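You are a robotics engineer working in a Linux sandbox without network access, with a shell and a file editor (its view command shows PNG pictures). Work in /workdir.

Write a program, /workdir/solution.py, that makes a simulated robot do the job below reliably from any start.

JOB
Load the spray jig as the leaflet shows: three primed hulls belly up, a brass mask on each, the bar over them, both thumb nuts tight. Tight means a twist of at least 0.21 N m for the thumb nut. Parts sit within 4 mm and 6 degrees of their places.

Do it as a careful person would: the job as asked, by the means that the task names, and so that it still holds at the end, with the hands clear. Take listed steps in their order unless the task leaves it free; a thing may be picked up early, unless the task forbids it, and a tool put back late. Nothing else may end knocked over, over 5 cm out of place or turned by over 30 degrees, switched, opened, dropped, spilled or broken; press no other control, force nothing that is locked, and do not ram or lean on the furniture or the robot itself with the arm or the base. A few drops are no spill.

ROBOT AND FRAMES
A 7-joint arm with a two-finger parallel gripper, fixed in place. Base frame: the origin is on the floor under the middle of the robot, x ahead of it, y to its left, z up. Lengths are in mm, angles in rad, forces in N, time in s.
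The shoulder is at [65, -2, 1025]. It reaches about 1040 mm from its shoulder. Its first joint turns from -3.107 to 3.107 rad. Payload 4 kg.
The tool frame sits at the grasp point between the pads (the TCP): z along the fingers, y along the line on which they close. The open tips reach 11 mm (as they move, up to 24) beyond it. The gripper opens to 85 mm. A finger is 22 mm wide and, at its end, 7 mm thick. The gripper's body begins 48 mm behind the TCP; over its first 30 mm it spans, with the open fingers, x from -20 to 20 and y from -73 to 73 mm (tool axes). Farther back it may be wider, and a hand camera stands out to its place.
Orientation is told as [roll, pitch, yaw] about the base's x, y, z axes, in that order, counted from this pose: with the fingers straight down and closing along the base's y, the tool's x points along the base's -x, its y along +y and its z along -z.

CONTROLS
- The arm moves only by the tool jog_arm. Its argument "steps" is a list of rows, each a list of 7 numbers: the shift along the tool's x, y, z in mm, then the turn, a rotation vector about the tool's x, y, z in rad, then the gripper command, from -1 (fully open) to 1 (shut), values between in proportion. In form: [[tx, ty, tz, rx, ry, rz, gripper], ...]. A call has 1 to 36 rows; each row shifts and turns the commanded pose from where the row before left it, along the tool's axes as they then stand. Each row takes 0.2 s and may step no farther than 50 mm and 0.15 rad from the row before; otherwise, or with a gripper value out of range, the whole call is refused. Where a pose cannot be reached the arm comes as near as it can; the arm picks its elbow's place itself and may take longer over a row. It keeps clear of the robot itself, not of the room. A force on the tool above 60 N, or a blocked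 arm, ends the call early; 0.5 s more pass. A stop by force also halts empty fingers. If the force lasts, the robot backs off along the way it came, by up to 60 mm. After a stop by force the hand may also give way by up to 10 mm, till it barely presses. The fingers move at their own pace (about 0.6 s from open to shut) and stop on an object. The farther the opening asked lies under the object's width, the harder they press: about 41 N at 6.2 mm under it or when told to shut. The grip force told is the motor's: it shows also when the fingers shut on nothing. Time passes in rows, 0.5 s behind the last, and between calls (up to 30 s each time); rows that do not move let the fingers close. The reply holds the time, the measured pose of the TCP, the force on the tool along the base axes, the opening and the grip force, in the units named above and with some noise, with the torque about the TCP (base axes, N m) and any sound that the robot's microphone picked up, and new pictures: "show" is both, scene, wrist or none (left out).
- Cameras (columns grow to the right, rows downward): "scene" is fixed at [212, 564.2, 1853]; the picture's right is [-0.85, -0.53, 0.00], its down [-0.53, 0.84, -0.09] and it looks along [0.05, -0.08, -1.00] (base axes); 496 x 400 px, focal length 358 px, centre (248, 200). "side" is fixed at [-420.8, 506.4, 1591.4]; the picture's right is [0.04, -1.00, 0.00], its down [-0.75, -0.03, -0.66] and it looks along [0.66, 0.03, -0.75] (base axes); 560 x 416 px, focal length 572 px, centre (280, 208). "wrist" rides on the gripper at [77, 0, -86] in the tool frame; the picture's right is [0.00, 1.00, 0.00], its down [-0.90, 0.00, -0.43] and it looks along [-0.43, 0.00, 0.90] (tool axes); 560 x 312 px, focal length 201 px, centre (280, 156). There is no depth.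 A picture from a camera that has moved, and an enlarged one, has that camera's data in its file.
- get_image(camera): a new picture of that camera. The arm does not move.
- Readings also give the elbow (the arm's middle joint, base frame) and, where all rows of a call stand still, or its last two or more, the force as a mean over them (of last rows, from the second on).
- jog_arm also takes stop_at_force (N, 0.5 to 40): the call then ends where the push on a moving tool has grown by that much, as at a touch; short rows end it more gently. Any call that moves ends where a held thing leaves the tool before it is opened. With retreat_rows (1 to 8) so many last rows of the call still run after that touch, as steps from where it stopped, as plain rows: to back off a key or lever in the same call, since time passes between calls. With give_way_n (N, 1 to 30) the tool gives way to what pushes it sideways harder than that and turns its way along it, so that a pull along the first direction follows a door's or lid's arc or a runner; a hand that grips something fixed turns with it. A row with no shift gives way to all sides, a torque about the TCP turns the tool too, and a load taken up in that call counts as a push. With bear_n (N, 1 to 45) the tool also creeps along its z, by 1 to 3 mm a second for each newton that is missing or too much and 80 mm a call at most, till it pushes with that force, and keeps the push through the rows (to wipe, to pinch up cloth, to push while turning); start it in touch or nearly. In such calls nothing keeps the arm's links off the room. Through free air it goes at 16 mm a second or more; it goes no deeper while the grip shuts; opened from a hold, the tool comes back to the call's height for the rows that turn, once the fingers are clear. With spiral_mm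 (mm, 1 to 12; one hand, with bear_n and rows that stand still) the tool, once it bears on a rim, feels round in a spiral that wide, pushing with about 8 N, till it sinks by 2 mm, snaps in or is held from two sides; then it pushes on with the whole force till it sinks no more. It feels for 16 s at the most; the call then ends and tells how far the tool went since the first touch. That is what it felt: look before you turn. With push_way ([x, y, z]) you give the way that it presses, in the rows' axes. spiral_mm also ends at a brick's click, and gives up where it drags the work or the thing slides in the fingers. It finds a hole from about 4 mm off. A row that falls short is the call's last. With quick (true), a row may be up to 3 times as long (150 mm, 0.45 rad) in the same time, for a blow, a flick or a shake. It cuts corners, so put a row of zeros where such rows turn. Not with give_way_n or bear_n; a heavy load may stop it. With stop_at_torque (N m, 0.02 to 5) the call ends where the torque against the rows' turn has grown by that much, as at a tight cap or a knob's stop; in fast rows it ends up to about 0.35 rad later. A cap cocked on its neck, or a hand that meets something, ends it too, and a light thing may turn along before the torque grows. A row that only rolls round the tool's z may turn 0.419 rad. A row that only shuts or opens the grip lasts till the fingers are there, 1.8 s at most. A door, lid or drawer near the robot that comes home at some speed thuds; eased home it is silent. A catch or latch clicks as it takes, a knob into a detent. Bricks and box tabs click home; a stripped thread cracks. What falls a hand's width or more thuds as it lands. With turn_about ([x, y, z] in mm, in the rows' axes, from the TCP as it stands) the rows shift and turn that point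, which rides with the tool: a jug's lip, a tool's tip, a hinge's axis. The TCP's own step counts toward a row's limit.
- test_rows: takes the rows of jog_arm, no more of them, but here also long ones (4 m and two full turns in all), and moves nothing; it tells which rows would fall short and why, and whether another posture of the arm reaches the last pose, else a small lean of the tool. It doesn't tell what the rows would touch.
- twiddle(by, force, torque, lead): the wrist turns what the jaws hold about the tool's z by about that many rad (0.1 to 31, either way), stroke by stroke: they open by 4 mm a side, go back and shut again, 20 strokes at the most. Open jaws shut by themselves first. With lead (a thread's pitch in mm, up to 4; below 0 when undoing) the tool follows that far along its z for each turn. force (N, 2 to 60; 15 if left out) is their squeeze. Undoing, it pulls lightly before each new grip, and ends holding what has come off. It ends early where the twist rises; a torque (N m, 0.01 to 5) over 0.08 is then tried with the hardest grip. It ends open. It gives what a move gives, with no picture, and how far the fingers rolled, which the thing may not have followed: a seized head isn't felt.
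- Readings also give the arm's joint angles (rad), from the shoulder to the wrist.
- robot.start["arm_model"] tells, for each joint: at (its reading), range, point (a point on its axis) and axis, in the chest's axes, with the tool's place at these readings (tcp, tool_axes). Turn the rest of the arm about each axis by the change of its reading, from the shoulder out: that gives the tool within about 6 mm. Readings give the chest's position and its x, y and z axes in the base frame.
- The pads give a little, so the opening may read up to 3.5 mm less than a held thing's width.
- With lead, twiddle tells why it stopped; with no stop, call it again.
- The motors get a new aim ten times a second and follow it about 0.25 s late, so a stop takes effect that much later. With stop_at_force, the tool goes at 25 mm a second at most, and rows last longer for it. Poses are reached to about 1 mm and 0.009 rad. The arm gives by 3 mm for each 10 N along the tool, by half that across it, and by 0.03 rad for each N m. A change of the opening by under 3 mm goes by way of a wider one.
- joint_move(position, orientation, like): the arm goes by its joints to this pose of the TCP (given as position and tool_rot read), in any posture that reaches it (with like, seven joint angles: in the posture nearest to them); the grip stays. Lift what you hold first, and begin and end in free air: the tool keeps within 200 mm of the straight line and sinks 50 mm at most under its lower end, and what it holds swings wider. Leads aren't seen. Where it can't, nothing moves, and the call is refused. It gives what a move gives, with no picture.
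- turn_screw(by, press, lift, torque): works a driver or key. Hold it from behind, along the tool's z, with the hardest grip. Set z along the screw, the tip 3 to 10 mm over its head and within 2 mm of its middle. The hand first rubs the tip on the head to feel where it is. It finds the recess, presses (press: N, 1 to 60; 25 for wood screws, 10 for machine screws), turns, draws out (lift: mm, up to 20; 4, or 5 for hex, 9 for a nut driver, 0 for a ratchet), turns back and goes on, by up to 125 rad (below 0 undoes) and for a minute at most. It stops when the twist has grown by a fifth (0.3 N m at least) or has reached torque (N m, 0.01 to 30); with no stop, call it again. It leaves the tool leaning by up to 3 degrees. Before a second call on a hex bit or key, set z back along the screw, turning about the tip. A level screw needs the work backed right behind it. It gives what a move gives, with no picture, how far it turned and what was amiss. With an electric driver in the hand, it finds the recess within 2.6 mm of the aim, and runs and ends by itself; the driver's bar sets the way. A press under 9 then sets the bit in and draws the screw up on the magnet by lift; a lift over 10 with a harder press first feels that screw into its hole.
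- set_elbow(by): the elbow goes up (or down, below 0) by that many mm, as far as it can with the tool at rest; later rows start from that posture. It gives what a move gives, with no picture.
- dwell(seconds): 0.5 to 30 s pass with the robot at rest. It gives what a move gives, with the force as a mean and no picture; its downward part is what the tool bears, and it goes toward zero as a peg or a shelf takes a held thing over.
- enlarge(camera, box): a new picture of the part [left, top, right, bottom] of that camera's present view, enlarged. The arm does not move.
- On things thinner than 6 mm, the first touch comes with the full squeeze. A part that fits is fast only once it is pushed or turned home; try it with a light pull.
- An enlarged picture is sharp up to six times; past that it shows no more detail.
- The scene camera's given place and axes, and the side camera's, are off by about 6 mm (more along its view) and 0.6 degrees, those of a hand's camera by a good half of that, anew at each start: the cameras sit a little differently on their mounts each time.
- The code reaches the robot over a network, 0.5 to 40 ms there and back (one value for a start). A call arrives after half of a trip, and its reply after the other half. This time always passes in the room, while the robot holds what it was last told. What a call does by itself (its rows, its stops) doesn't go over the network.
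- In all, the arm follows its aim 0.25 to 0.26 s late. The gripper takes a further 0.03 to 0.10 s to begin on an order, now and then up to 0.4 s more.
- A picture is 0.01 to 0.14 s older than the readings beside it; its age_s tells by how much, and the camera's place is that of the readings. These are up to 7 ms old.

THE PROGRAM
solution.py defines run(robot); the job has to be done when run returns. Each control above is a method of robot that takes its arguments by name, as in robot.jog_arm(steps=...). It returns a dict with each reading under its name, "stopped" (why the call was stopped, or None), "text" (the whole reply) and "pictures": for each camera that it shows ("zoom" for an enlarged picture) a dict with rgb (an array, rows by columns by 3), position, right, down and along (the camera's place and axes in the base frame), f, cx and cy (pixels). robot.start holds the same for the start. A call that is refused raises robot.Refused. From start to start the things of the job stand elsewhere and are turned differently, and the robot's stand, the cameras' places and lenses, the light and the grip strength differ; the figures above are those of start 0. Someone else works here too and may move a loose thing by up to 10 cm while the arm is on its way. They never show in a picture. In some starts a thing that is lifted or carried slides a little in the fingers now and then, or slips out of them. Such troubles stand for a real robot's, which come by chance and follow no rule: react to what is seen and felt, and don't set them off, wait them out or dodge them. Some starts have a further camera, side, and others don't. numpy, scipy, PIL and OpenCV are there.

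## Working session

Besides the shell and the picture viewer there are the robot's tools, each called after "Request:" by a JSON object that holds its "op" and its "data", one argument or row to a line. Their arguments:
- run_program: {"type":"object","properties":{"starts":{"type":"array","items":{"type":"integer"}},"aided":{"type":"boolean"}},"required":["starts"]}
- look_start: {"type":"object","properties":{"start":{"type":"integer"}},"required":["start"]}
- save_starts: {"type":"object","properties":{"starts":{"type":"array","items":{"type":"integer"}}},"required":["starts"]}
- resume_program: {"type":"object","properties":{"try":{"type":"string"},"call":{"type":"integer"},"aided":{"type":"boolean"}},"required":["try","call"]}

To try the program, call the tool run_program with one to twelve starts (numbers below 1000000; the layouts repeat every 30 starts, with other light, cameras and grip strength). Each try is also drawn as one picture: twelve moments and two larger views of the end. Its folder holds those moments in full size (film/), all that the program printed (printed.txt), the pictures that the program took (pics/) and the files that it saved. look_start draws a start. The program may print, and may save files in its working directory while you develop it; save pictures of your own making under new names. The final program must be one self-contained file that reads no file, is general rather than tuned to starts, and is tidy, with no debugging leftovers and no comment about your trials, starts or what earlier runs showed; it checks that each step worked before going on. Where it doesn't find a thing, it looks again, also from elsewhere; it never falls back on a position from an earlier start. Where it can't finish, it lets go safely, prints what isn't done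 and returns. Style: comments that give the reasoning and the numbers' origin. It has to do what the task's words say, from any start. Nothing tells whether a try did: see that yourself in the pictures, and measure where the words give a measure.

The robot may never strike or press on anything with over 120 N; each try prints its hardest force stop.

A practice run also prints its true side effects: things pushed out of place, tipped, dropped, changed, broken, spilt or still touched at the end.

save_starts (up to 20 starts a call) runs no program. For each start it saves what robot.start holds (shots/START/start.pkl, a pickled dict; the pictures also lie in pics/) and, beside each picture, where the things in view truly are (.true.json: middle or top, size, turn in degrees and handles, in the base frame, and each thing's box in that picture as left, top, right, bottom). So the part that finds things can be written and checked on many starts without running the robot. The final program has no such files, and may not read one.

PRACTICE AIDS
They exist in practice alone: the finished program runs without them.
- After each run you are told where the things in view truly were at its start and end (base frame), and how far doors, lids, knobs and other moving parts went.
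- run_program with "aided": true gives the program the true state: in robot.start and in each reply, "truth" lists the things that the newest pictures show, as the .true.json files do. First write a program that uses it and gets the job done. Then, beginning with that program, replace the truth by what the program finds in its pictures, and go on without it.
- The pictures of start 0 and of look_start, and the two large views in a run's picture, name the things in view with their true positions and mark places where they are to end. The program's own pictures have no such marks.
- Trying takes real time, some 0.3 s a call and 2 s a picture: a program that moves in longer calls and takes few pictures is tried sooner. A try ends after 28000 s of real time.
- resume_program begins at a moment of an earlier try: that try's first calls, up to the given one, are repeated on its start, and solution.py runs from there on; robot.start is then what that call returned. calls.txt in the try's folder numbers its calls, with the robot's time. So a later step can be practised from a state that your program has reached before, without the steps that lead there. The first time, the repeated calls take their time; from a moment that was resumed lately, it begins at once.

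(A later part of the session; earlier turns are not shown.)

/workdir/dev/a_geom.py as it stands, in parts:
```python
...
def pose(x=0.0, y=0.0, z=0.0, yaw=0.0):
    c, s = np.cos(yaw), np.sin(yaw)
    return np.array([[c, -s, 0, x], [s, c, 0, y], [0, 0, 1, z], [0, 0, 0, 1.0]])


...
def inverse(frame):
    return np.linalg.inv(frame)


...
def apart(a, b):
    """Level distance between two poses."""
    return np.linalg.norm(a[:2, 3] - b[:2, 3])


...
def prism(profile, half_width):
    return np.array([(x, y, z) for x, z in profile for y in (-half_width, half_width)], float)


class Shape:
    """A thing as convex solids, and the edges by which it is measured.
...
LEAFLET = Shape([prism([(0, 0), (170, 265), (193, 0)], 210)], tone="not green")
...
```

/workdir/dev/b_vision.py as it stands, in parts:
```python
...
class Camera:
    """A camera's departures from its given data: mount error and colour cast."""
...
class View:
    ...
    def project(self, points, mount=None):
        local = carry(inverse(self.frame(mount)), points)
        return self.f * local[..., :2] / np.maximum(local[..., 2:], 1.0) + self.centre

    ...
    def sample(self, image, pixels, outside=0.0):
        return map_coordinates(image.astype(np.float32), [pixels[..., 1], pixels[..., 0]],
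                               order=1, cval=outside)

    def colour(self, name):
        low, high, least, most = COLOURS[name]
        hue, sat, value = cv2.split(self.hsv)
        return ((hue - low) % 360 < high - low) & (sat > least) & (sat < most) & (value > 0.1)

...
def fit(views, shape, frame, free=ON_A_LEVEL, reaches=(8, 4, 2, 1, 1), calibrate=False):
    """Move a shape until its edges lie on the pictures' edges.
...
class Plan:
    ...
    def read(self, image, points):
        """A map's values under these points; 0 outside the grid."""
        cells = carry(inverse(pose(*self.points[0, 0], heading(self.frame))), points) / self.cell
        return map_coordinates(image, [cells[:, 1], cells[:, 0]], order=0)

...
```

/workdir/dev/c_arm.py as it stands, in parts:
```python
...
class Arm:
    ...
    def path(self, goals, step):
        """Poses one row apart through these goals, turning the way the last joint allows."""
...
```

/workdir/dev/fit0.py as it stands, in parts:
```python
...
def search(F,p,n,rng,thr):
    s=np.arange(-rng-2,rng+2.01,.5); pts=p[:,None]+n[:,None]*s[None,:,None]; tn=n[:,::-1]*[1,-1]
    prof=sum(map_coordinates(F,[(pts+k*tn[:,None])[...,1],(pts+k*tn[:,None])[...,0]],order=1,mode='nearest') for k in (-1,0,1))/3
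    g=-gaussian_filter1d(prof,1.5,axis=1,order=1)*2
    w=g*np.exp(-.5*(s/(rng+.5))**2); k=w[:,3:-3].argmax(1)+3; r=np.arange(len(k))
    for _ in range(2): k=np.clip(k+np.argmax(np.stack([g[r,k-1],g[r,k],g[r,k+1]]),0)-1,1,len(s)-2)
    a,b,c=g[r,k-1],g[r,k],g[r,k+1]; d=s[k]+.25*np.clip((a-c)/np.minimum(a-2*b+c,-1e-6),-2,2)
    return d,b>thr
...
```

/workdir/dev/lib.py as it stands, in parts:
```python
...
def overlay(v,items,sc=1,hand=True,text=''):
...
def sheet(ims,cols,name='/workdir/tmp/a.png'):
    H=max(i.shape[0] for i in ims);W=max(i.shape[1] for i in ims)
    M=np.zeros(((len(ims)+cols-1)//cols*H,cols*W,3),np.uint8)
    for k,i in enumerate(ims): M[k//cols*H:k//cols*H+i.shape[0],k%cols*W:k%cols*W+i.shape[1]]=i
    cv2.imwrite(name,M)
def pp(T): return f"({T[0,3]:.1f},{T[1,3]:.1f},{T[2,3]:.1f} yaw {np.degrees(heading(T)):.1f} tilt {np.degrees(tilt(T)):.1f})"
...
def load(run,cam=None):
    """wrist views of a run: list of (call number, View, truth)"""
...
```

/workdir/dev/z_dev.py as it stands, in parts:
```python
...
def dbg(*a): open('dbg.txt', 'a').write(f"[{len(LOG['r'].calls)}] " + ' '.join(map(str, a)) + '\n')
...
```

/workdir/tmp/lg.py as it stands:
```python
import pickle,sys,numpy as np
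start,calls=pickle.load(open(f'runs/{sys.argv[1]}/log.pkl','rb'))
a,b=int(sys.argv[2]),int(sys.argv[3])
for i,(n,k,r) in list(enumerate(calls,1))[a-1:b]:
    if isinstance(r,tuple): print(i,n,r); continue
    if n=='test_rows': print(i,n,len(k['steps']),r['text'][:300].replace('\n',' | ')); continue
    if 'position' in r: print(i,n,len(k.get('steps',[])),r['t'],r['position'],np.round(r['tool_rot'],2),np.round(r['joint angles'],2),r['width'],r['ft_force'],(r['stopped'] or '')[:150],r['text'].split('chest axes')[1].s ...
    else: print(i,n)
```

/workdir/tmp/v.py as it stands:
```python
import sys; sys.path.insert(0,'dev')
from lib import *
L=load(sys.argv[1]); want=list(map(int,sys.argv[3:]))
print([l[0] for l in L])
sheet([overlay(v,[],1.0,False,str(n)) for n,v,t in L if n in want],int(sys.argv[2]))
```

```bash
cd /workdir && echo S1; grep -v "stock\|measure" runs/017_start1/dbg.txt | cut -c1-190; echo S3; tail -12 runs/017_start3/dbg.txt | cut -c1-170; echo S15; tail -32 runs/017_start15/dbg.txt | cut -c1-170
```

```text
S1
[16] jig (629.3,129.8,740.0 yaw 0.1 tilt 0.0) 0.96 [-1.2  0.8 -9.8 -2.9  2.8  1.5]
[16] leaflet (117.2,11.7,0.0 yaw -0.3 tilt 0.0) 0.68
[24] plan hull D705 lean 0.0 cost 0.8 True
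[33] held (0.1 0.2 0.0 | -0 -0 5) 0.82 (0.4 0.3 1.6 | -0 -1 -1) 0.97 true (0.2 -0.4 0.4 yaw 0 tilt 0) w 40.7
[38] held (0.3 -0.6 0.0 | 0 -0 -4) 0.8 (0.5 -0.6 1.3 | 0 7 -3) 0.96 true (0.1 -0.3 -0.1 yaw -0 tilt 0) w 40.7
[43]   down (-0.5 -0.5 -0.3 | 0 -0 -1) stopped in row 7: the force on the tool changed by as much a
[46]   put (-0.3 -0.5 0.0 | 0 0 -1) 0.95 true (-0.1 0.2 -0.1 yaw -0 tilt 0)
[46] plan hull D676 lean 0.0 cost 0.4 True
[50] plan hull D676 lean 0.0 cost 0.7 True
[59] held (-1.1 -0.5 0.0 | -0 -0 -0) 0.89 (-0.9 -0.5 0.8 | -0 4 0) 0.97 true (-1.9 -0.4 -0.3 yaw -1 tilt 0) w 40.8
[64] held (-0.5 -0.1 -0.0 | -0 0 -2) 0.82 (-0.4 -0.2 1.0 | -0 15 1) 0.92 true (-0.9 0.5 0.2 yaw -0 tilt 0) w 40.8
[67]   down (-0.3 0.3 0.1 | 4 -2 -0) stopped in row 7: the force on the tool changed by as much a
[70]   put (-0.3 0.1 0.0 | 0 0 -0) 1.0 true (0.1 1.2 -0.1 yaw -0 tilt 0)
[70] plan hull D873 lean 0.8 cost 11.7 False
[74] plan hull D872 lean 0.8 cost 12.3 False
[83] held (0.8 -0.2 0.0 | -0 0 0) 0.87 (-8.0 3.3 -17.6 | -1 -98 8) 0.94 true (-0.8 0.4 -0.9 yaw 0 tilt 0) w 41.2
[88] held (-0.1 -0.1 0.0 | 0 -0 -2) 0.87 (-0.2 0.0 0.7 | -0 -41 0) 0.87 true (-1.3 0.6 -1.3 yaw -0 tilt 0) w 41.2
[91]   down (0.1 0.0 0.8 | -3 3 1) stopped in row 4: the force on the tool changed by as much a
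[93] plan hull D609 lean 0.0 cost 1.8 True
[102] held (-0.9 -0.6 -0.0 | -0 0 9) 0.99 (-0.6 -0.6 -0.6 | -0 -26 8) 0.99 true (-2.6 -0.5 -1.2 yaw 0 tilt 0) w 41.2
[107] held (-1.1 0.0 -0.0 | 0 -0 -2) 1.0 (-0.9 0.1 -0.9 | -0 -27 -3) 0.98 true (-1.2 0.1 -0.9 yaw 0 tilt 0) w 41.2
[112]   down (-0.0 0.2 1.0 | -7 4 -0) stopped in row 7: the force on the tool changed by as much a
[115]   put (-0.5 0.3 0.0 | 0 0 -1) 1.0 true (0.2 1.2 -0.1 yaw -0 tilt 0)
[115] plan mask D495 lean 0.0 cost 0.0 True
[124] held (-0.8 -0.8 0.0 | 0 0 2) 0.98 (-0.7 -1.7 -0.1 | -39 1 10) 0.97 true (0.4 -1.3 -0.9 yaw 1 tilt 0) w 12.3
[129] held (1.1 0.7 0.0 | -0 -0 3) 0.99 (1.1 0.7 -0.0 | -0 -0 2) 0.99 true (0.6 0.2 -0.4 yaw -0 tilt 1) w 12.3
[133]   down (0.1 0.2 -0.2 | -2 -2 3) stopped in row 11: the force on the tool changed by as much 
[136]   put (0.2 0.0 0.0 | 0 0 5) 0.95 true (-0.6 -1.2 -0.7 yaw -0 tilt 0)
[136] plan mask D593 lean 0.0 cost 0.0 True
[144] TROUBLE the fingers shut to 0 mm, which is not the mask 0.0 (7.5,-266.7,47.6 yaw -5.8 tilt 179.6)
[150] plan mask D545 lean 0.0 cost 0.0 True
[159] held (-1.0 1.5 -0.0 | 0 0 1) 0.76 (-0.6 0.8 1.2 | -2 0 3) 0.99 true (-0.4 0.7 0.2 yaw 0 tilt 0) w 11.8
[164] held (1.2 0.4 0.0 | -0 0 1) 1.0 (1.2 0.4 -0.2 | -4 0 1) 1.0 true (1.0 -0.2 -0.2 yaw -0 tilt 0) w 11.8
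[166]   down (0.6 -0.4 0.2 | 3 -5 1) stopped in row 11: the force on the tool changed by as much 
[169]   put (0.4 -0.4 0.0 | 0 0 -1) 0.91 true (0.2 -1.2 -0.7 yaw -0 tilt 0)
[169] plan mask D708 lean 0.0 cost 0.2 True
[178] held (-0.4 -1.2 0.0 | 0 0 1) 0.77 (-0.7 -2.2 1.0 | -19 -2 -5) 0.88 true (0.7 -1.5 0.0 yaw 0 tilt 0) w 12.1
[183] held (1.0 0.1 -0.0 | -0 -0 -18) 0.81 (1.1 -0.8 0.7 | -52 -6 -16) 0.87 true (0.6 -0.0 0.4 yaw 0 tilt 0) w 12.1
[187]   down (-0.1 -0.2 -1.0 | -0 -0 -1) stopped in row 12: the force on the tool changed by as much 
[190]   put (0.0 0.0 0.0 | 0 0 10) 0.81 true (-0.9 -0.2 -0.7 yaw 1 tilt 0)
[190] plan bar D464 lean 0.0 cost 0.3 True
[199] held (-0.4 0.6 -0.0 | 0 -0 -0) 0.95 (-0.5 0.7 1.1 | 0 14 -1) 1.0 true (0.6 0.2 0.7 yaw 0 tilt 0) w 25.9
[204] held (-0.2 -0.3 -0.0 | 0 -0 0) 0.99 (-0.3 -0.3 1.1 | -0 11 -1) 1.0 true (0.3 -0.4 0.6 yaw -0 tilt 1) w 25.9
[209]   down (0.4 0.2 11.3 | 3 2 0) stopped in row 10: the force on the tool changed by as much 
[210]   felt (-0.0 -0.1 -0.8 | -23 -21 2) None []
[213]   put (0.0 -0.7 0.0 | 0 0 0) 0.95 true (0.2 -0.7 -0.0 yaw -0 tilt 0)
[213] plan nut D557 lean 0.0 cost 0.0 True
[222] held (-0.1 -0.4 0.0 | 0 0 46) 0.84 (0.0 0.8 1.2 | 16 -3 3) 0.89 true (0.8 1.2 0.4 yaw -172 tilt 1) w 28.3
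[227] held (0.5 0.5 0.0 | 0 -0 -0) 1.0 (0.7 1.1 0.7 | 14 -2 91) 1.0 true (0.7 1.4 0.5 yaw 145 tilt 1) w 28.3
[230]   down (-0.2 -0.5 7.3 | 3 5 -2) stopped in row 4: the force on the tool changed by as much a
[231] twiddle 3.142 the grip shut on nothing [630.0, 14.7, 818.1]
[300]    twist [0.19 0.19 0.28 0.32 0.3  0.26 0.22 0.2  0.21 0.28 0.29 0.27 0.24 0.21
 0.22] grip 38.3 7.3
[303]   put (2.4 2.7 0.0 | 0 0 -434) 0.27 true (-24.4 -104.4 -43.0 yaw 16 tilt 0)
[303] plan nut D710 lean 0.0 cost 0.5 True
[311] plan nut D465 lean 0.0 cost 0.0 True
[320] held (-0.4 -0.0 -0.0 | 0 -0 -27) 1.0 (-0.8 0.1 -1.0 | -6 -16 -87) 1.0 true (-0.1 -0.3 -1.0 yaw 18 tilt 0) w 27.5
[325] held (-0.2 -0.3 0.0 | -2 2 463) 0.97 (-0.7 -0.1 -0.9 | -5 -14 -35) 0.97 true (0.6 -0.1 -0.9 yaw 24 tilt 0) w 27.5
[328]   down (0.7 -0.4 8.7 | -3 -2 -5) stopped in row 4: the force on the tool changed by as much a
[329] twiddle 15.533 None [629.7, 246.3, 818.8]
[330] twiddle 15.708 None [630.4, 247.0, 817.0]
[331] twiddle 6.51 the twist at the wrist rose to the torque asked for [630.4, 246.3, 816.5]
[400]    twist [0.36 0.33 0.26 0.3  0.43 0.44 0.45 0.5  0.52 0.4  0.28 0.24 0.25 0.45
 0.56] grip 38.6 28.0
[403]   put (0.2 0.0 0.0 | 0 0 -18) 0.97 true (0.9 -0.3 -0.0 yaw -17 tilt 0)
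S3
[70] held (0.4 0.1 0.0 | -0 0 -2) 0.7 (1.3 0.3 -0.8 | 0 74 4) 0.73 true (0.9 0.5 0.4 yaw 1 tilt 0) w 41.5
[74]   down (-0.7 0.9 -0.4 | 4 -1 5) stopped in row 5: the force on the tool changed by as much a
[76] plan hull D658 lean 0.0 cost 1.1 True
[80] measure hull 1/-0 0.99 1.22
[85] held (-1.0 -0.3 -0.0 | 0 -0 -1) 0.94 (-0.7 -0.3 0.5 | 0 -9 0) 0.98 true (-1.3 0.1 0.0 yaw 0 tilt 0) w 40.9
[90] held (-0.2 0.5 0.0 | -0 0 -4) 0.95 (-0.1 0.5 0.4 | -0 2 -5) 0.94 true (0.4 0.1 0.1 yaw -0 tilt 1) w 40.9
[94]   down (0.2 -0.4 0.7 | 2 -4 -3) stopped in row 7: the force on the tool changed by as much a
[97]   put (0.5 -0.2 0.0 | 0 0 -1) 0.99 true (0.6 -0.5 0.1 yaw 0 tilt 0)
[101] stock h1/179 b1/180 n1/0 n0/0 m1/180 m0/180 m1/-180
[105] stock h1/179 n0/0 m1/180 m0/180 m1/-180 b1/180 n0/0
[109] stock h1/179 b1/180 n0/0 n0/0 m0/-180 m1/180 m1/180
[113] stock h1/179 b1/180 n0/0 m0/-180 m1/180 n0/0 m2/179
S15
[407] held (0.3 -0.3 -0.0 | -0 0 -13) 0.91 (2.1 -0.7 2.2 | -3 -13 -82) 0.97 true (2.5 -0.9 2.3 yaw -160 tilt 0) w 27.9
[409]   down (-0.5 -0.2 0.1 | -0 0 0) stopped in row 5: the force on the tool changed by as much a
[411] plan nut D684 lean 0.0 cost 0.0 True
[415] measure nut 2/0 0.83 
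[420] held (-2.5 0.8 0.0 | -0 0 -17) 0.85 (0.9 -0.1 3.7 | -8 -30 51) 0.93 true (0.3 -0.2 2.9 yaw -160 tilt 0) w 27.4
[421] TROUBLE there is no clear way for the hand 27.4 (27.4,-187.4,96.6 yaw -13.8 tilt 179.7)
[425] held (0.5 0.1 -0.0 | -0 0 -30) 0.9 (2.5 -0.4 2.4 | -5 -18 73) 0.99 true (3.0 -0.5 2.5 yaw -160 tilt 0) w 27.4
[428]   down (0.5 -0.0 0.2 | -0 0 0) stopped in row 4: the force on the tool changed by as much a
[430] plan nut D683 lean 0.0 cost 0.0 True
[434] measure nut 2/0 0.76 
[439] held (-2.3 1.3 0.0 | 0 0 15) 0.84 (1.6 -0.3 4.4 | -14 -30 175) 0.97 true (1.0 0.1 3.6 yaw -160 tilt 0) w 28.1
[440] TROUBLE there is no clear way for the hand 28.1 (28.0,-188.1,97.0 yaw -21.4 tilt 179.7)
[444] held (0.1 -0.2 -0.0 | -0 -0 -15) 0.83 (2.6 -1.2 3.0 | -7 -19 -97) 0.99 true (3.2 -0.9 3.7 yaw -160 tilt 0) w 28.1
[448]   down (0.4 0.5 -0.0 | -0 -0 0) stopped in row 5: the force on the tool changed by as much a
[450] plan nut D682 lean 0.0 cost 0.0 True
[454] measure nut 2/0 0.8 
[459] held (0.1 0.3 0.0 | 0 -0 -41) 0.89 (2.8 -0.9 3.1 | -15 -35 -79) 0.96 true (2.5 -0.8 2.9 yaw -160 tilt 0) w 28.4
[460] TROUBLE there is no clear way for the hand 28.4 (26.0,-185.2,96.5 yaw -21.5 tilt 179.6)
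[464] held (0.2 0.1 0.0 | 0 -0 -27) 0.9 (2.5 -0.8 2.7 | -12 -29 -61) 0.99 true (2.0 -1.1 2.4 yaw -160 tilt 0) w 28.4
[467]   down (0.1 0.1 0.2 | 0 -0 0) stopped in row 5: the force on the tool changed by as much a
[469] plan nut D683 lean 0.0 cost 0.0 True
[473] measure nut 2/0 0.78 
[478] held (-0.8 0.6 0.0 | -0 0 -39) 0.84 (2.4 -0.7 3.8 | -12 -29 8) 0.96 true (1.6 -1.0 3.0 yaw -160 tilt 1) w 28.0
[479] TROUBLE there is no clear way for the hand 28.0 (26.2,-187.1,96.9 yaw -21.5 tilt 179.3)
[483] held (-0.2 -0.1 -0.0 | 0 -0 37) 0.87 (2.2 -1.1 3.0 | -8 -19 72) 0.99 true (2.3 -1.4 3.1 yaw -160 tilt 1) w 28.0
[485]   down (1.1 -1.1 -0.3 | 0 -0 -0) stopped in row 6: the force on the tool changed by as much a
[487] plan nut D683 lean 0.0 cost 0.0 True
[491] measure nut 2/0 0.84 
[496] held (-2.0 0.7 -0.0 | -0 0 53) 0.82 (1.1 -0.6 3.5 | -16 -37 165) 0.96 true (1.0 -0.6 2.6 yaw -160 tilt 1) w 28.2
[497] TROUBLE there is no clear way for the hand 28.2 (28.3,-186.0,97.1 yaw -21.1 tilt 179.4)
[501] held (0.3 0.2 0.0 | 0 -0 -25) 0.87 (2.5 -0.6 2.5 | -9 -25 -26) 0.96 true (2.7 -1.2 2.8 yaw -160 tilt 1) w 28.2
[504]   down (1.0 -0.3 0.1 | 0 -0 0) stopped in row 5: the force on the tool changed by as much a
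```

```bash
cd /workdir && head -3 runs/017_start3/dbg.txt | cut -c1-150; head -2 runs/017_start15/dbg.txt; grep -n "cannot\|TROUBLE\|twi\|plan nut\|pull" runs/017_start15/dbg.txt | head -14 | cut -c1-170; timeout 100 python3 tmp/v.py 017_start1 3 218 222 227 303 307 325 >/dev/null
```

```text
[16] jig (423.7,466.4,739.8 yaw 44.9 tilt 0.0) 0.98 [-0.5 -0.4  1.5  2.9 -4.1  3.5]
[16] leaflet (119.2,73.1,0.0 yaw -0.0 tilt 0.0) 0.59
[16] stock m1/-180 b1/179 n1/0 m1/-180 h2/180 h2/-180
[16] jig (494.7,466.8,739.9 yaw 44.9 tilt 0.0) 0.97 [-0.2  3.6  0.7  2.   0.3 -2.6]
[16] leaflet (83.9,-5.0,0.0 yaw 1.6 tilt 0.0) 0.56
18:[65] pull
20:[69] pull
65:[223] plan nut D477 lean 0.0 cost 0.0 True
70:[242] twiddle 15.882 None [577.3, 384.6, 817.8]
71:[243] twiddle 15.533 None [577.3, 385.3, 814.5]
72:[244] twiddle 6.493 the twist at the wrist rose to the torque asked for [576.5, 384.2, 813.2]
73:[313]    twist [0.33 0.33 0.25 0.18 0.15 0.21 0.38 0.44 0.41 0.35 0.29 0.18 0.13 0.22
76:[316] plan nut D687 lean 0.0 cost 0.0 True
79:[326] TROUBLE there is no clear way for the hand 28.0 (27.6,-189.8,98.8 yaw -14.1 tilt 179.8)
82:[337] plan nut D686 lean 0.0 cost 0.0 True
85:[347] TROUBLE there is no clear way for the hand 28.3 (27.7,-189.6,97.2 yaw -14.0 tilt 179.7)
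88:[356] plan nut D685 lean 0.0 cost 0.0 True
91:[366] TROUBLE there is no clear way for the hand 28.1 (26.9,-188.8,98.8 yaw -14.0 tilt 179.5)
94:[374] plan nut D685 lean 0.0 cost 0.0 True
```

View /workdir/tmp/a.png

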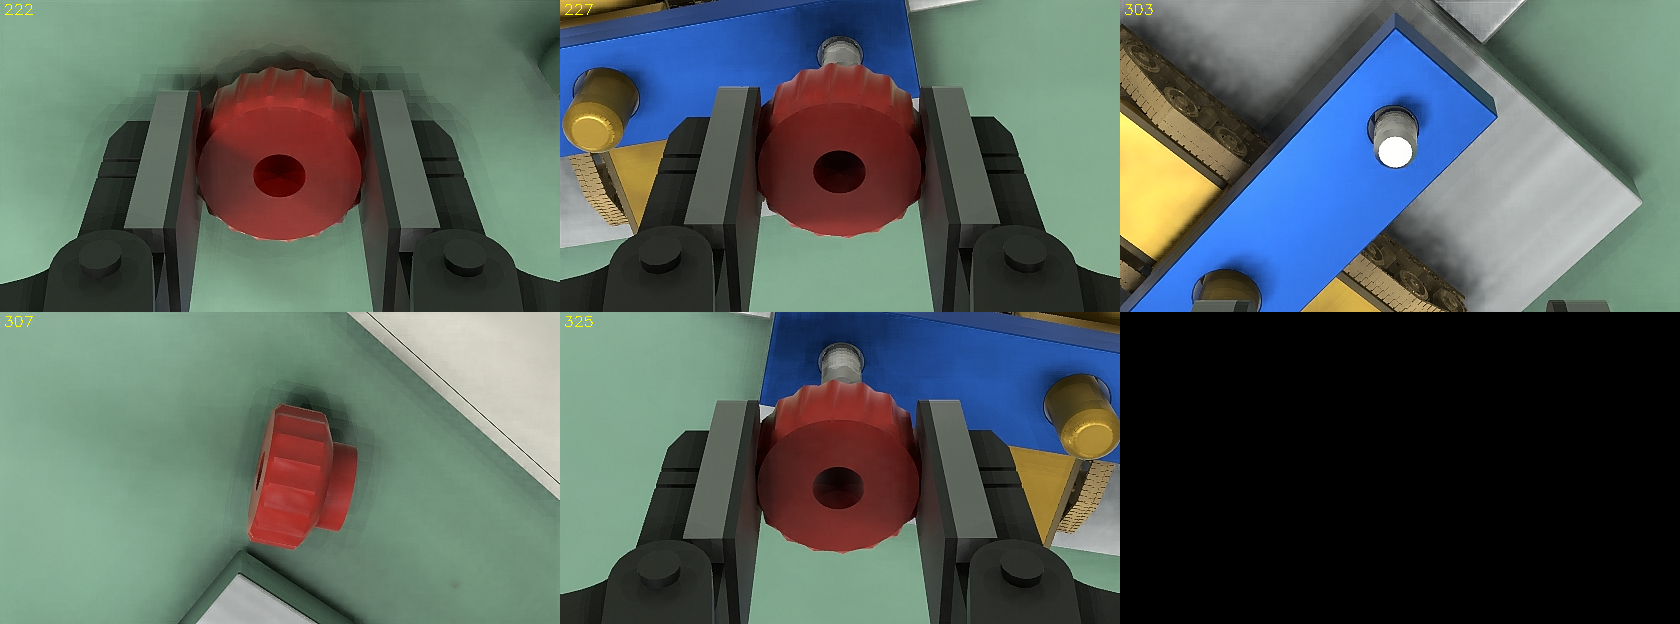

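```bash
cd /workdir && timeout 60 python3 tmp/lg.py 017_start1 226 234 | cut -c1-230; timeout 60 python3 tmp/lg.py 017_start1 326 331 | cut -c1-230; for s in 14 15 4 5; do grep -A1 "twi\|TROUBLE\|felt" runs/017_start$s/dbg.txt | grep -v "^--\|put\|stock\|held" | cut -c1-150 | head -24; echo; done
```

```text
226 jog_arm 4 423.9 [630.0, 14.5, 833.5] [-0.    0.    2.95] [ 0.32  0.86  0.57  1.35 -0.49  1.07  0.13] 28.3 [-0.4, -0.1, -0.3]  []
227 enlarge
228 jog_arm 6 425.9 [628.4, 15.0, 825.5] [ 0.   -0.01  2.95] [ 0.32  0.88  0.57  1.35 -0.49  1.06  0.13] 28.3 [0.4, 0.0, -0.2]  []
229 jog_arm 4 427.3 [629.5, 13.7, 824.9] [-0.    0.    2.95] [ 0.32  0.87  0.56  1.36 -0.5   1.05  0.14] 28.3 [0.5, -0.5, 0.5]  []
230 jog_arm 14 428.6 [628.8, 14.3, 819.3] [-0.    0.    2.95] [ 0.32  0.88  0.56  1.36 -0.5   1.04  0.14] 27.8 [-1.3, 0.6, -3.0] stopped in row 4: the force on the tool changed by as much as was asked; the commanded pose now lies 
231 twiddle 0 450.2 [630.0, 14.7, 818.1] [ 0.   -0.    2.95] [ 0.24  0.86  0.41  1.35 -0.36  1.01  0.04] 0.0 [0.3, 0.0, 0.7] the grip shut on nothing 
232 jog_arm 1 451.1 [630.0, 14.7, 818.1] [ 0.   -0.    2.95] [ 0.24  0.86  0.41  1.35 -0.36  1.01  0.04] 37.8 [0.0, -0.6, 0.5]  []
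233 jog_arm 3 452.2 [630.5, 14.2, 818.8] [ 0.   -0.   -2.67] [ 0.15  0.84  0.23  1.34 -0.2   0.98  0.58] 37.8 [-0.4, -0.4, 0.4]  []
234 jog_arm 6 453.9 [629.3, 14.4, 810.3] [-0.   -0.   -2.68] [ 0.14  0.85  0.22  1.35 -0.21  0.96  0.59] 37.8 [0.7, 0.4, 0.3]  []
326 jog_arm 6 544.6 [629.0, 245.7, 825.4] [-0.   -0.   -2.95] [ 0.55  0.95  0.32  1.1  -0.28  1.14 -0.04] 27.5 [0.0, -0.7, 0.1]  []
327 jog_arm 4 546.0 [629.4, 246.4, 824.9] [ 0.    0.   -2.96] [ 0.55  0.94  0.32  1.11 -0.28  1.13 -0.05] 27.5 [-0.7, 0.8, -0.3]  []
328 jog_arm 14 547.3 [630.1, 246.4, 820.7] [ 0.    0.   -2.96] [ 0.55  0.95  0.32  1.11 -0.29  1.12 -0.05] 27.5 [0.1, 0.5, -0.3] stopped in row 4: the force on the tool changed by as much as was asked; the commanded pose now lies 
329 twiddle 0 608.6 [629.7, 246.3, 818.8] [-0.01 -0.    0.36] [ 0.7   1.01  0.67  1.12 -0.59  1.19 -2.84] 41.4 [-0.5, 0.2, -0.4]  ['fingers rolled: 15.533\nstrokes: 6']
330 twiddle 0 680.3 [630.4, 247.0, 817.0] [-0.   -0.    0.37] [ 0.68  1.    0.63  1.12 -0.57  1.18 -2.84] 41.4 [0.1, 0.0, -0.3]  ['fingers rolled: 15.708\nstrokes: 6']
331 twiddle 0 728.5 [630.4, 246.3, 816.5] [0.01 0.   2.92] [ 0.44  0.95  0.06  1.1  -0.04  1.1  -0.6 ] 41.4 [0.5, 0.5, -1.2] the twist at the wrist rose to the torque asked for 
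[221] TROUBLE the fingers shut to 0 mm, which is not the mask 0.0 (132.2,-319.7,47.5 yaw -109.8 tilt 179.7)
[287] twiddle 16.232 None [579.6, -35.5, 817.9]
[288] twiddle 15.708 None [579.9, -35.7, 815.5]
[289] twiddle 7.4 the twist at the wrist rose to the torque asked for [579.8, -35.2, 814.1]
[358]    twist [0.12 0.22 0.39 0.35 0.26 0.23 0.19 0.12 0.16 0.3  0.35 0.29 0.25 0.22
 0.15] grip 24.9 27.6
[378] twiddle 15.882 None [579.7, 195.9, 818.1]
[379] twiddle 15.708 None [580.4, 196.3, 815.0]
[380] twiddle 5.62 the twist at the wrist rose to the torque asked for [579.7, 196.3, 814.0]
[449]    twist [0.12 0.2  0.36 0.4  0.31 0.22 0.19 0.18 0.18 0.3  0.46 0.46 0.35 0.3
 0.26] grip 25.0 28.0

[242] twiddle 15.882 None [577.3, 384.6, 817.8]
[243] twiddle 15.533 None [577.3, 385.3, 814.5]
[244] twiddle 6.493 the twist at the wrist rose to the torque asked for [576.5, 384.2, 813.2]
[313]    twist [0.33 0.33 0.25 0.18 0.15 0.21 0.38 0.44 0.41 0.35 0.29 0.18 0.13 0.22
 0.4 ] grip 34.1 27.9
[326] TROUBLE there is no clear way for the hand 28.0 (27.6,-189.8,98.8 yaw -14.1 tilt 179.8)
[347] TROUBLE there is no clear way for the hand 28.3 (27.7,-189.6,97.2 yaw -14.0 tilt 179.7)
[366] TROUBLE there is no clear way for the hand 28.1 (26.9,-188.8,98.8 yaw -14.0 tilt 179.5)
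[384] TROUBLE there is no clear way for the hand 27.7 (27.3,-187.9,98.2 yaw -13.9 tilt 179.6)
[403] TROUBLE there is no clear way for the hand 27.9 (28.0,-187.7,97.8 yaw -13.9 tilt 179.3)
[421] TROUBLE there is no clear way for the hand 27.4 (27.4,-187.4,96.6 yaw -13.8 tilt 179.7)
[440] TROUBLE there is no clear way for the hand 28.1 (28.0,-188.1,97.0 yaw -21.4 tilt 179.7)
[460] TROUBLE there is no clear way for the hand 28.4 (26.0,-185.2,96.5 yaw -21.5 tilt 179.6)
[479] TROUBLE there is no clear way for the hand 28.0 (26.2,-187.1,96.9 yaw -21.5 tilt 179.3)
[497] TROUBLE there is no clear way for the hand 28.2 (28.3,-186.0,97.1 yaw -21.1 tilt 179.4)

[204] twiddle 15.882 None [400.4, 349.2, 817.7]
[205] twiddle 15.708 None [400.7, 349.2, 816.0]
[206] twiddle 6.283 the twist at the wrist rose to the torque asked for [400.6, 349.2, 814.6]
[275]    twist [0.24 0.21 0.17 0.27 0.42 0.46 0.44 0.4  0.29 0.23 0.16 0.21 0.39 0.43
 0.34] grip 34.4 28.2
[288] TROUBLE there is no clear way for the hand 27.9 (-8.6,-280.6,99.3 yaw -18.6 tilt 179.7)
[306] TROUBLE there is no clear way for the hand 28.1 (-10.0,-279.5,99.8 yaw -18.1 tilt 179.5)
[324] TROUBLE there is no clear way for the hand 27.9 (-8.8,-279.1,99.2 yaw -18.1 tilt 179.4)
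[342] TROUBLE there is no clear way for the hand 28.0 (-6.9,-279.5,99.6 yaw -18.1 tilt 179.7)
[362] TROUBLE there is no clear way for the hand 28.0 (-7.1,-278.8,100.2 yaw -17.7 tilt 179.7)
[383] TROUBLE there is no clear way for the hand 28.1 (-7.2,-279.3,99.7 yaw -17.9 tilt 180.0)
[401] TROUBLE there is no clear way for the hand 28.1 (-7.3,-279.1,99.9 yaw -17.9 tilt 179.9)
[420] TROUBLE there is no clear way for the hand 28.1 (-6.8,-278.4,100.1 yaw -17.9 tilt 179.9)
[438] TROUBLE there is no clear way for the hand 28.0 (-6.4,-278.2,100.5 yaw -18.1 tilt 179.9)
[463] twiddle 15.882 None [235.9, 513.1, 819.0]
[464] twiddle 15.708 None [235.7, 512.9, 816.6]
[465] twiddle 6.283 the twist at the wrist rose to the torque asked for [235.9, 513.3, 814.8]
[534]    twist [0.18 0.17 0.24 0.33 0.38 0.44 0.42 0.33 0.29 0.25 0.21 0.25 0.44 0.5
 0.4 ] grip 34.9 28.4

[131]   felt (0.2 -2.9 -2.9 | -2 -0 42) None []
[234] twiddle 15.708 None [506.3, 313.8, 816.1]
[235] twiddle 15.708 None [506.1, 314.1, 813.6]
[236] twiddle 6.493 the twist at the wrist rose to the torque asked for [506.0, 314.1, 812.3]
[305]    twist [0.14 0.13 0.23 0.36 0.35 0.27 0.22 0.18 0.15 0.19 0.32 0.43 0.38 0.3
 0.24] grip 20.6 28.0
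[325] twiddle 16.057 None [342.3, 477.7, 816.7]
[326] twiddle 15.708 None [342.7, 478.0, 814.6]
[327] twiddle 6.946 the twist at the wrist rose to the torque asked for [342.8, 478.5, 812.9]
[396]    twist [0.19 0.16 0.1  0.16 0.3  0.32 0.25 0.2  0.14 0.11 0.1  0.26 0.34 0.24
 0.18] grip 21.1 28.4
```

```bash
cd /workdir && cp solution.py tmp/dev_sol.py && cat > solution.py <<'E'
import numpy as np
def run(robot):
    def nut():
        r=robot.get_image(camera='wrist'); p=np.array(last['position'])
        ts=[t for t in r['truth'] if t['name'].endswith('nut')]
        t=min(ts,key=lambda t:np.linalg.norm(np.array(t['centre'])-p)); return t['centre'],t['yaw'],t['tilt']
    def show(tag): print(tag,last['position'],last['ft_force'],last['width'],round(last['joint angles'][6],2),(last['stopped'] or '')[:40],nut())
    def pull():
        nonlocal last
        z=last['position'][2]
        last=robot.jog_arm(steps=[[0,0,-1,0,0,0,1]]*4+[[0,0,0,0,0,0,1]]*2,stop_at_force=5); show('pull')
        last=robot.jog_arm(steps=[[0,0,1,0,0,0,1]]*7,stop_at_force=5); show('down')
    last=robot.start; show('start')
    pull()
    for k in range(3):
        last=robot.jog_arm(steps=[[0,0,0,0,0,0.14,1]]*7,bear_n=5); show('turn')
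        pull()
    last=robot.twiddle(by=3,force=15,torque=0.3,lead=1.25); show('tw')
    last=robot.twiddle(by=6,force=15,torque=0.3,lead=1.25); show('tw')
E
```

```text
(no output)
```

Request:
{"op": "resume_program", "data": {
  "try": "017_start1",
  "call": 230,
  "aided": true
}}

```text
start 1: the program ran to its end; ended at 499 s after 27 calls; force stops 0; side effects: none; picture: runs/018_start1/film.png
truly, at the start (base frame, mm): primed hull middle [797.0, 468.0, 749.0], turned -98.0 degrees; brass belly mask middle [543.0, -114.0, 761.0], turned 64.0 degrees; primed hull middle [547.0, 512.0, 749.0], turned 71.0 degrees; brass belly mask middle [638.0, -137.0, 761.0], turned -92.0 degrees; primed hull middle [617.0, 384.0, 749.0], turned -70.0 degrees; brass belly mask middle [752.0, -152.0, 761.0], turned -161.0 degrees; clamp bar middle [508.0, 126.0, 745.0], turned -91.0 degrees; thumb nut middle [535.0, 294.0, 749.0], turned -172.0 degrees; thumb nut middle [711.0, 67.0, 749.0], turned -21.0 degrees
truly, at the end (base frame, mm): primed hull middle [630.0, 196.0, 761.0], turned 1.0 degrees; brass belly mask middle [630.0, 64.0, 774.0], turned 180.0 degrees; primed hull middle [630.0, 64.0, 761.0], turned 0.0 degrees; brass belly mask middle [630.0, 130.0, 774.0], turned 0.0 degrees; primed hull middle [630.0, 131.0, 761.0], turned 0.0 degrees; brass belly mask middle [630.0, 196.0, 774.0], turned 1.0 degrees; clamp bar middle [630.0, 131.0, 778.0], turned -90.0 degrees; thumb nut middle [630.0, 14.0, 797.0], turned -155.0 degrees; thumb nut middle [711.0, 67.0, 749.0], turned -21.0 degrees; spray jig leaflet middle [846.0, 149.0, 873.0], turned -92.0 degrees
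start [637.1, 12.9, 818.7] [0.6, -1.8, 0.1] 28.0 0.12 stopped in row 6: the force on the tool  ([630.0, 14.0, 800.0], 145.0, 0)
pull [637.1, 13.4, 818.7] [-0.3, -1.8, 0.3] 28.0 0.12 stopped in row 4: the force on the tool  ([630.0, 15.0, 800.0], 146.0, 0)
down [637.1, 13.4, 818.7] [-0.3, -0.9, 0.3] 28.0 0.12 stopped in row 5: the force on the tool  ([630.0, 15.0, 800.0], 146.0, 0)
turn [632.9, 7.9, 818.5] [-10.5, -8.8, 6.3] 28.0 -0.74  ([630.0, 14.0, 800.0], 90.0, 0)
pull [632.9, 7.9, 818.5] [0.4, -0.9, -0.2] 28.0 -0.74 stopped in row 2: the force on the tool  ([630.0, 14.0, 800.0], 89.0, 0)
down [632.9, 7.9, 818.5] [0.0, 0.0, -0.1] 28.0 -0.74 stopped in row 4: the force on the tool  ([630.0, 14.0, 800.0], 89.0, 0)
turn [626.4, 8.4, 818.5] [-13.7, 0.4, 5.4] 28.0 -1.62  ([630.0, 14.0, 799.0], 34.0, 0)
pull [626.3, 8.4, 818.5] [-1.0, -0.6, 0.0] 28.0 -1.62 stopped in row 2: the force on the tool  ([630.0, 14.0, 799.0], 34.0, 0)
down [626.3, 8.4, 818.5] [0.3, -0.6, -0.7] 28.0 -1.62 stopped in row 4: the force on the tool  ([630.0, 14.0, 799.0], 34.0, 0)
turn [623.2, 14.1, 818.1] [-8.9, 6.5, 5.7] 28.0 -2.52  ([630.0, 14.0, 799.0], -22.0, 0)
pull [623.2, 14.2, 818.1] [-0.4, 0.3, -0.7] 28.0 -2.52 stopped in row 2: the force on the tool  ([630.0, 14.0, 799.0], -22.0, 0)
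down [623.2, 14.2, 818.1] [0.2, -0.3, 0.0] 28.0 -2.52 stopped in row 3: the force on the tool  ([630.0, 14.0, 799.0], -22.0, 0)
tw [630.1, 14.0, 818.7] [0.5, 0.8, -0.8] 42.3 -2.49  ([630.0, 14.0, 799.0], -171.0, 0)
tw [630.7, 14.0, 817.9] [-0.6, 0.1, 1.0] 42.3 -2.3  ([630.0, 14.0, 797.0], -155.0, 0)
```

```bash
cd /workdir && cat > solution.py <<'E'
import numpy as np
def run(robot):
    def nut():
        r=robot.get_image(camera='wrist'); p=np.array(last['position'])
        ts=[t for t in r['truth'] if t['name'].endswith('nut')]
        t=min(ts,key=lambda t:np.linalg.norm(np.array(t['centre'])-p)); return t['centre'],t['yaw'],t['tilt']
    def show(tag): print(tag,last['position'],last['ft_force'],(last['stopped'] or '')[:18],nut())
    Z=[[0,0,0,0,0,0,1]]*3
    last=robot.start; show('start')
    last=robot.jog_arm(steps=[[0,4.5,-1,0,0,0,1]]+Z)
    for k in range(7):
        show('at')
        z=last['position'][2]
        last=robot.jog_arm(steps=[[0,0,2,0,0,0,1]]*6+Z,stop_at_force=4); show('  down')
        dz=z-last['position'][2]
        last=robot.jog_arm(steps=[[0,0,-1,0,0,0,1]]*4+Z,stop_at_force=5); show('  pull')
        if last['stopped']: break
        last=robot.jog_arm(steps=[[0,0,-(z-last['position'][2]),0,0,0,1],[0,-0.8,0,0,0,0,1]]+Z)
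E
```

```text
(no output)
```

Request:
{"op": "resume_program", "data": {
  "try": "017_start1",
  "call": 229,
  "aided": true
}}

```text
start 1: the program ran to its end; ended at 443 s after 19 calls; force stops 0; side effects: sj knob1 is still touched; picture: runs/019_start1/film.png
truly, at the start (base frame, mm): primed hull middle [797.0, 468.0, 749.0], turned -98.0 degrees; brass belly mask middle [543.0, -114.0, 761.0], turned 64.0 degrees; primed hull middle [547.0, 512.0, 749.0], turned 71.0 degrees; brass belly mask middle [638.0, -137.0, 761.0], turned -92.0 degrees; primed hull middle [617.0, 384.0, 749.0], turned -70.0 degrees; brass belly mask middle [752.0, -152.0, 761.0], turned -161.0 degrees; clamp bar middle [508.0, 126.0, 745.0], turned -91.0 degrees; thumb nut middle [535.0, 294.0, 749.0], turned -172.0 degrees; thumb nut middle [711.0, 67.0, 749.0], turned -21.0 degrees
truly, at the end (base frame, mm): primed hull middle [630.0, 196.0, 761.0], turned 1.0 degrees; brass belly mask middle [630.0, 64.0, 774.0], turned 180.0 degrees; primed hull middle [630.0, 64.0, 761.0], turned 0.0 degrees; brass belly mask middle [630.0, 130.0, 774.0], turned 0.0 degrees; primed hull middle [630.0, 131.0, 761.0], turned 0.0 degrees; brass belly mask middle [630.0, 196.0, 774.0], turned 1.0 degrees; clamp bar middle [630.0, 131.0, 778.0], turned -90.0 degrees; thumb nut middle [630.0, 14.0, 800.0], turned 151.0 degrees; thumb nut middle [711.0, 67.0, 749.0], turned -21.0 degrees; spray jig leaflet middle [846.0, 149.0, 873.0], turned -92.0 degrees
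start [636.6, 14.7, 826.7] [1.1, 0.6, -0.4]  ([629.0, 16.0, 808.0], 147.0, 1)
at [635.6, 9.6, 827.7] [-0.5, 0.0, 0.3]  ([628.0, 11.0, 809.0], 147.0, 1)
  down [635.9, 9.6, 821.2] [-0.7, 0.4, 0.2] stopped in row 6:  ([629.0, 11.0, 802.0], 147.0, 1)
  pull [635.9, 9.6, 825.0] [0.3, 0.1, 0.6]  ([629.0, 11.0, 806.0], 147.0, 1)
at [637.0, 10.5, 827.7] [0.0, 0.1, 0.4]  ([630.0, 12.0, 809.0], 147.0, 1)
  down [636.1, 10.5, 821.1] [-0.4, 0.1, 1.0] stopped in row 5:  ([629.0, 12.0, 802.0], 147.0, 1)
  pull [635.3, 9.6, 825.7] [0.9, -0.3, 0.2]  ([628.0, 11.0, 807.0], 147.0, 1)
at [635.7, 11.4, 826.8] [0.4, -0.4, -0.2]  ([628.0, 13.0, 808.0], 147.0, 1)
  down [636.3, 12.9, 819.0] [0.3, 1.1, 1.1] stopped in row 7:  ([630.0, 14.0, 800.0], 151.0, 0)
  pull [636.2, 12.6, 819.4] [-0.6, -0.3, -0.3] stopped in row 5:  ([630.0, 14.0, 800.0], 151.0, 0)
```

```bash
cd /workdir && sed -n '/^\[12[0-9]\]/,/^\[13[5-9]\]/p' runs/017_start5/dbg.txt | cut -c1-170 | head -8; cat > tmp/leaf.py <<'E'
import sys; sys.path.insert(0,'dev')
from lib import *
import re
ims=[]
for run in ['017_start1','017_start3','017_start14','017_start15','017_start4','017_start5']:
    L=load(run); txt=open(f'runs/{run}/dbg.txt').read()
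    j=list(map(float,re.search(r'jig \((.*),(.*),(\S*) yaw (\S*)',txt).groups())); l=list(map(float,re.search(r'leaflet \((.*),(.*),(\S*) yaw (\S*)',txt).groups()))
    J=pose(*j[:3],np.radians(j[3])); Lf=J@pose(*l[:3],np.radians(l[3]))
    ims.append(overlay(L[0][1],[(LEAFLET,Lf)],1,False,run))
sheet(ims,3)
E
timeout 100 python3 tmp/leaf.py
```

```text
[121] held (0.1 -0.3 0.0 | -0 0 4) 0.97 (0.0 -0.5 0.6 | 5 1 2) 0.99 true (-0.2 -0.1 0.1 yaw -0 tilt 0) w 11.8
[126] held (0.2 0.4 0.0 | -0 0 -3) 0.97 (0.1 0.2 0.5 | 2 0 -4) 1.0 true (0.3 0.5 0.6 yaw -0 tilt 0) w 11.8
[130]   down (0.1 -0.9 3.3 | -4 -2 0) stopped in row 10: the force on the tool changed by as much 
[131]   felt (0.2 -2.9 -2.9 | -2 -0 42) None []
[134]   put (-0.3 -0.3 0.0 | 0 0 1) 0.86 true (-0.5 0.1 -0.4 yaw -0 tilt 0)
[134] plan mask D527 lean 0.0 cost 0.4 True
[138] measure mask 0/180 1.0 
```

View /workdir/tmp/a.png

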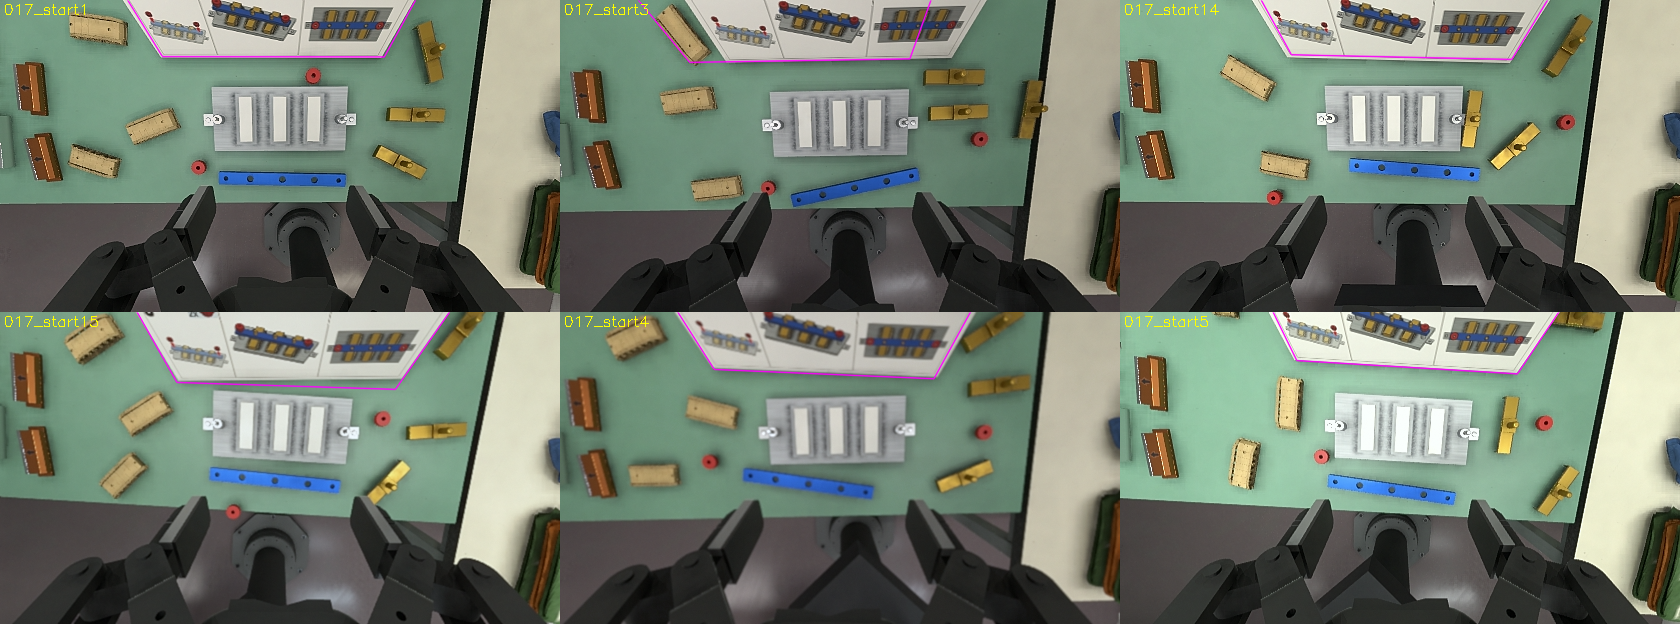

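```bash
cd /workdir && cat > tmp/leaf.py <<'E'
import sys; sys.path.insert(0,'dev')
from lib import *
import re
for run in ['011_start16','012_start1','012_start2','012_start3','012_start14','017_start1','017_start3','017_start14','017_start15','017_start4','017_start5']:
    txt=open(f'runs/{run}/dbg.txt').read() if run!='011_start16' else None
    if not txt: continue
    cam=Camera(); L=load(run,cam)
    cam.mount=np.array(re.search(r'jig .*\[(.*)\]',txt).group(1).split(),float)*[1,1,1,.001,.001,.001]
    j=list(map(float,re.search(r'jig \((.*),(.*),(\S*) yaw (\S*)',txt).groups()))
    J=pose(*j[:3],np.radians(j[3])); v=L[0][1]
    t=[t for l in L for t in l[2] if 'leaflet' in t['name']][0]
    Tt=pose(*t['centre'][:2],740,np.radians(t['yaw']+90))@pose(-96.5)
    out=[]
    for tone in ('light',):
        sh=Shape([prism([(0, 0), (170, 265), (193, 0)], 210)], tone=tone)
        R=[fit([v], sh, J @ pose(x, y), reaches=(20, 10, 5, 3)) for x in (90, 120) for y in range(-75, 76, 30)]
        R.sort(key=lambda r:-r[1]); good=[r for r in R if apart(r[0],Tt)<10]; bad=[r for r in R if apart(r[0],Tt)>=10]
        print(run,pp(inverse(Tt)@R[0][0]),'good',[round(r[1],2) for r in good][:3],'bad',[round(r[1],2) for r in bad][:2])
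E
timeout 300 python3 tmp/leaf.py
```

```text
012_start1 (2.1,5.3,0.0 yaw -0.4 tilt 0.0) good [np.float64(0.99), np.float64(0.97), np.float64(0.58)] bad [np.float64(0.58), np.float64(0.53)]
012_start2 (2.6,3.4,0.0 yaw 0.0 tilt 0.0) good [np.float64(0.56), np.float64(0.56)] bad [np.float64(0.46), np.float64(0.45)]
012_start3 (1.8,62.7,0.0 yaw 0.0 tilt 0.0) good [np.float64(0.55), np.float64(0.54)] bad [np.float64(0.68), np.float64(0.59)]
012_start14 (2.6,-4.6,-0.1 yaw -0.0 tilt 0.0) good [np.float64(0.98), np.float64(0.98), np.float64(0.6)] bad [np.float64(0.51), np.float64(0.43)]
017_start1 (1.8,5.7,0.0 yaw -0.3 tilt 0.0) good [np.float64(0.97), np.float64(0.95), np.float64(0.56)] bad [np.float64(0.59), np.float64(0.5)]
017_start3 (1.9,63.0,-0.2 yaw 0.0 tilt 0.0) good [np.float64(0.57), np.float64(0.57)] bad [np.float64(0.7), np.float64(0.69)]
017_start14 (2.7,6.2,0.0 yaw -0.1 tilt 0.0) good [np.float64(0.98), np.float64(0.98), np.float64(0.61)] bad [np.float64(0.5), np.float64(0.42)]
017_start15 (-5.0,6.0,-0.1 yaw -2.4 tilt 0.0) good [np.float64(0.56), np.float64(0.56)] bad [np.float64(0.5), np.float64(0.43)]
017_start4 (2.3,-3.9,-0.2 yaw -0.6 tilt 0.0) good [np.float64(0.83), np.float64(0.56), np.float64(0.46)] bad [np.float64(0.57), np.float64(0.51)]
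017_start5 (2.5,-3.7,-0.3 yaw -0.1 tilt 0.0) good [np.float64(0.64), np.float64(0.63)] bad [np.float64(0.47), np.float64(0.45)]
```

```bash
cd /workdir && cat > tmp/leaf2.py <<'E'
import sys; sys.path.insert(0,'dev')
from lib import *
import re
def spot_leaflet(view, jig):
    paper = (view.hsv[..., 1] < 0.15) & ~view.colour("bench") & (view.hsv[..., 2] > 0.5)
    up = np.array([170, 0, 265]) / np.hypot(170, 265)
    def border(inset):
        foot = [up * inset + [0, y, 0] for y in np.arange(-200, 201, 10)]
        return np.array(foot + [up * h + [0, side * (HW - inset), 0] for h in range(6, 66, 3) for side in (-1, 1)])
    inner, outer = border(4), border(-4)
    outer[:, 2] = np.maximum(outer[:, 2], 0)
    frames = np.array([jig @ pose(x, y, 0, yaw) for x, y, yaw in itertools.product(range(70, 140, 3), range(-90, 91, 3), np.radians(np.arange(-7, 8)))])
    def share(points): return view.sample(paper, view.project(np.einsum("nij,pj->npi", frames[:, :3], np.c_[points, np.ones(len(points))]))).mean(axis=1)
    scores = share(inner) - share(outer)
    return frames[scores.argmax()], scores.max()
ims=[]
for run in ['012_start1','012_start2','017_start3','017_start14','017_start15','017_start4','017_start5']:
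    txt=open(f'runs/{run}/dbg.txt').read()
    cam=Camera(); L=load(run,cam)
    cam.mount=np.array(re.search(r'jig .*\[(.*)\]',txt).group(1).split(),float)*[1,1,1,.001,.001,.001]
    j=list(map(float,re.search(r'jig \((.*),(.*),(\S*) yaw (\S*)',txt).groups()))
    J=pose(*j[:3],np.radians(j[3])); v=L[0][1]
    t=[t for l in L for t in l[2] if 'leaflet' in t['name']][0]
    Tt=pose(*t['centre'][:2],740,np.radians(t['yaw']+90))@pose(-96.5)
    o=[]
    for HW in (210,215):
        t0=time.time(); F,s=spot_leaflet(v,J); o+=[pp(inverse(Tt)@F),round(s,2)]
    print(run,*o,round(time.time()-t0,1),t['size'])
    ims.append(overlay(v,[(LEAFLET,Tt)],3,False,run)[:280,300:1400])
sheet(ims[1:5],1)
E
timeout 300 python3 tmp/leaf2.py
```

```text
012_start1 (-1.3,-1.2,0.0 yaw 0.0 tilt 0.0) 0.74 (1.7,-1.2,0.0 yaw 0.0 tilt 0.0) 0.97 1.8 [420.0, 193.0, 265.0]
012_start2 (1.0,0.2,0.0 yaw -0.0 tilt 0.0) 0.77 (4.0,0.2,0.0 yaw -0.0 tilt 0.0) 0.97 1.7 [420.0, 193.0, 265.0]
017_start3 (0.3,2.6,-0.2 yaw -0.1 tilt 0.0) 0.75 (0.3,-0.4,-0.2 yaw -0.1 tilt 0.0) 0.99 1.7 [420.0, 193.0, 265.0]
017_start14 (2.2,3.2,0.0 yaw 0.2 tilt 0.0) 0.75 (2.3,0.2,0.0 yaw 0.2 tilt 0.0) 1.0 2.1 [420.0, 193.0, 265.0]
017_start15 (-0.1,-4.1,-0.1 yaw -0.1 tilt 0.0) 0.75 (0.1,-1.1,-0.1 yaw -0.1 tilt 0.0) 1.0 1.8 [420.0, 193.0, 265.0]
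017_start4 (0.8,-2.2,-0.2 yaw -1.0 tilt 0.0) 0.74 (0.6,0.8,-0.2 yaw -0.0 tilt 0.0) 0.99 1.7 [420.0, 193.0, 265.0]
017_start5 (1.4,-0.4,-0.3 yaw 0.1 tilt 0.0) 0.86 (1.4,-0.4,-0.3 yaw 0.1 tilt 0.0) 0.98 1.7 [420.0, 193.0, 265.0]
```

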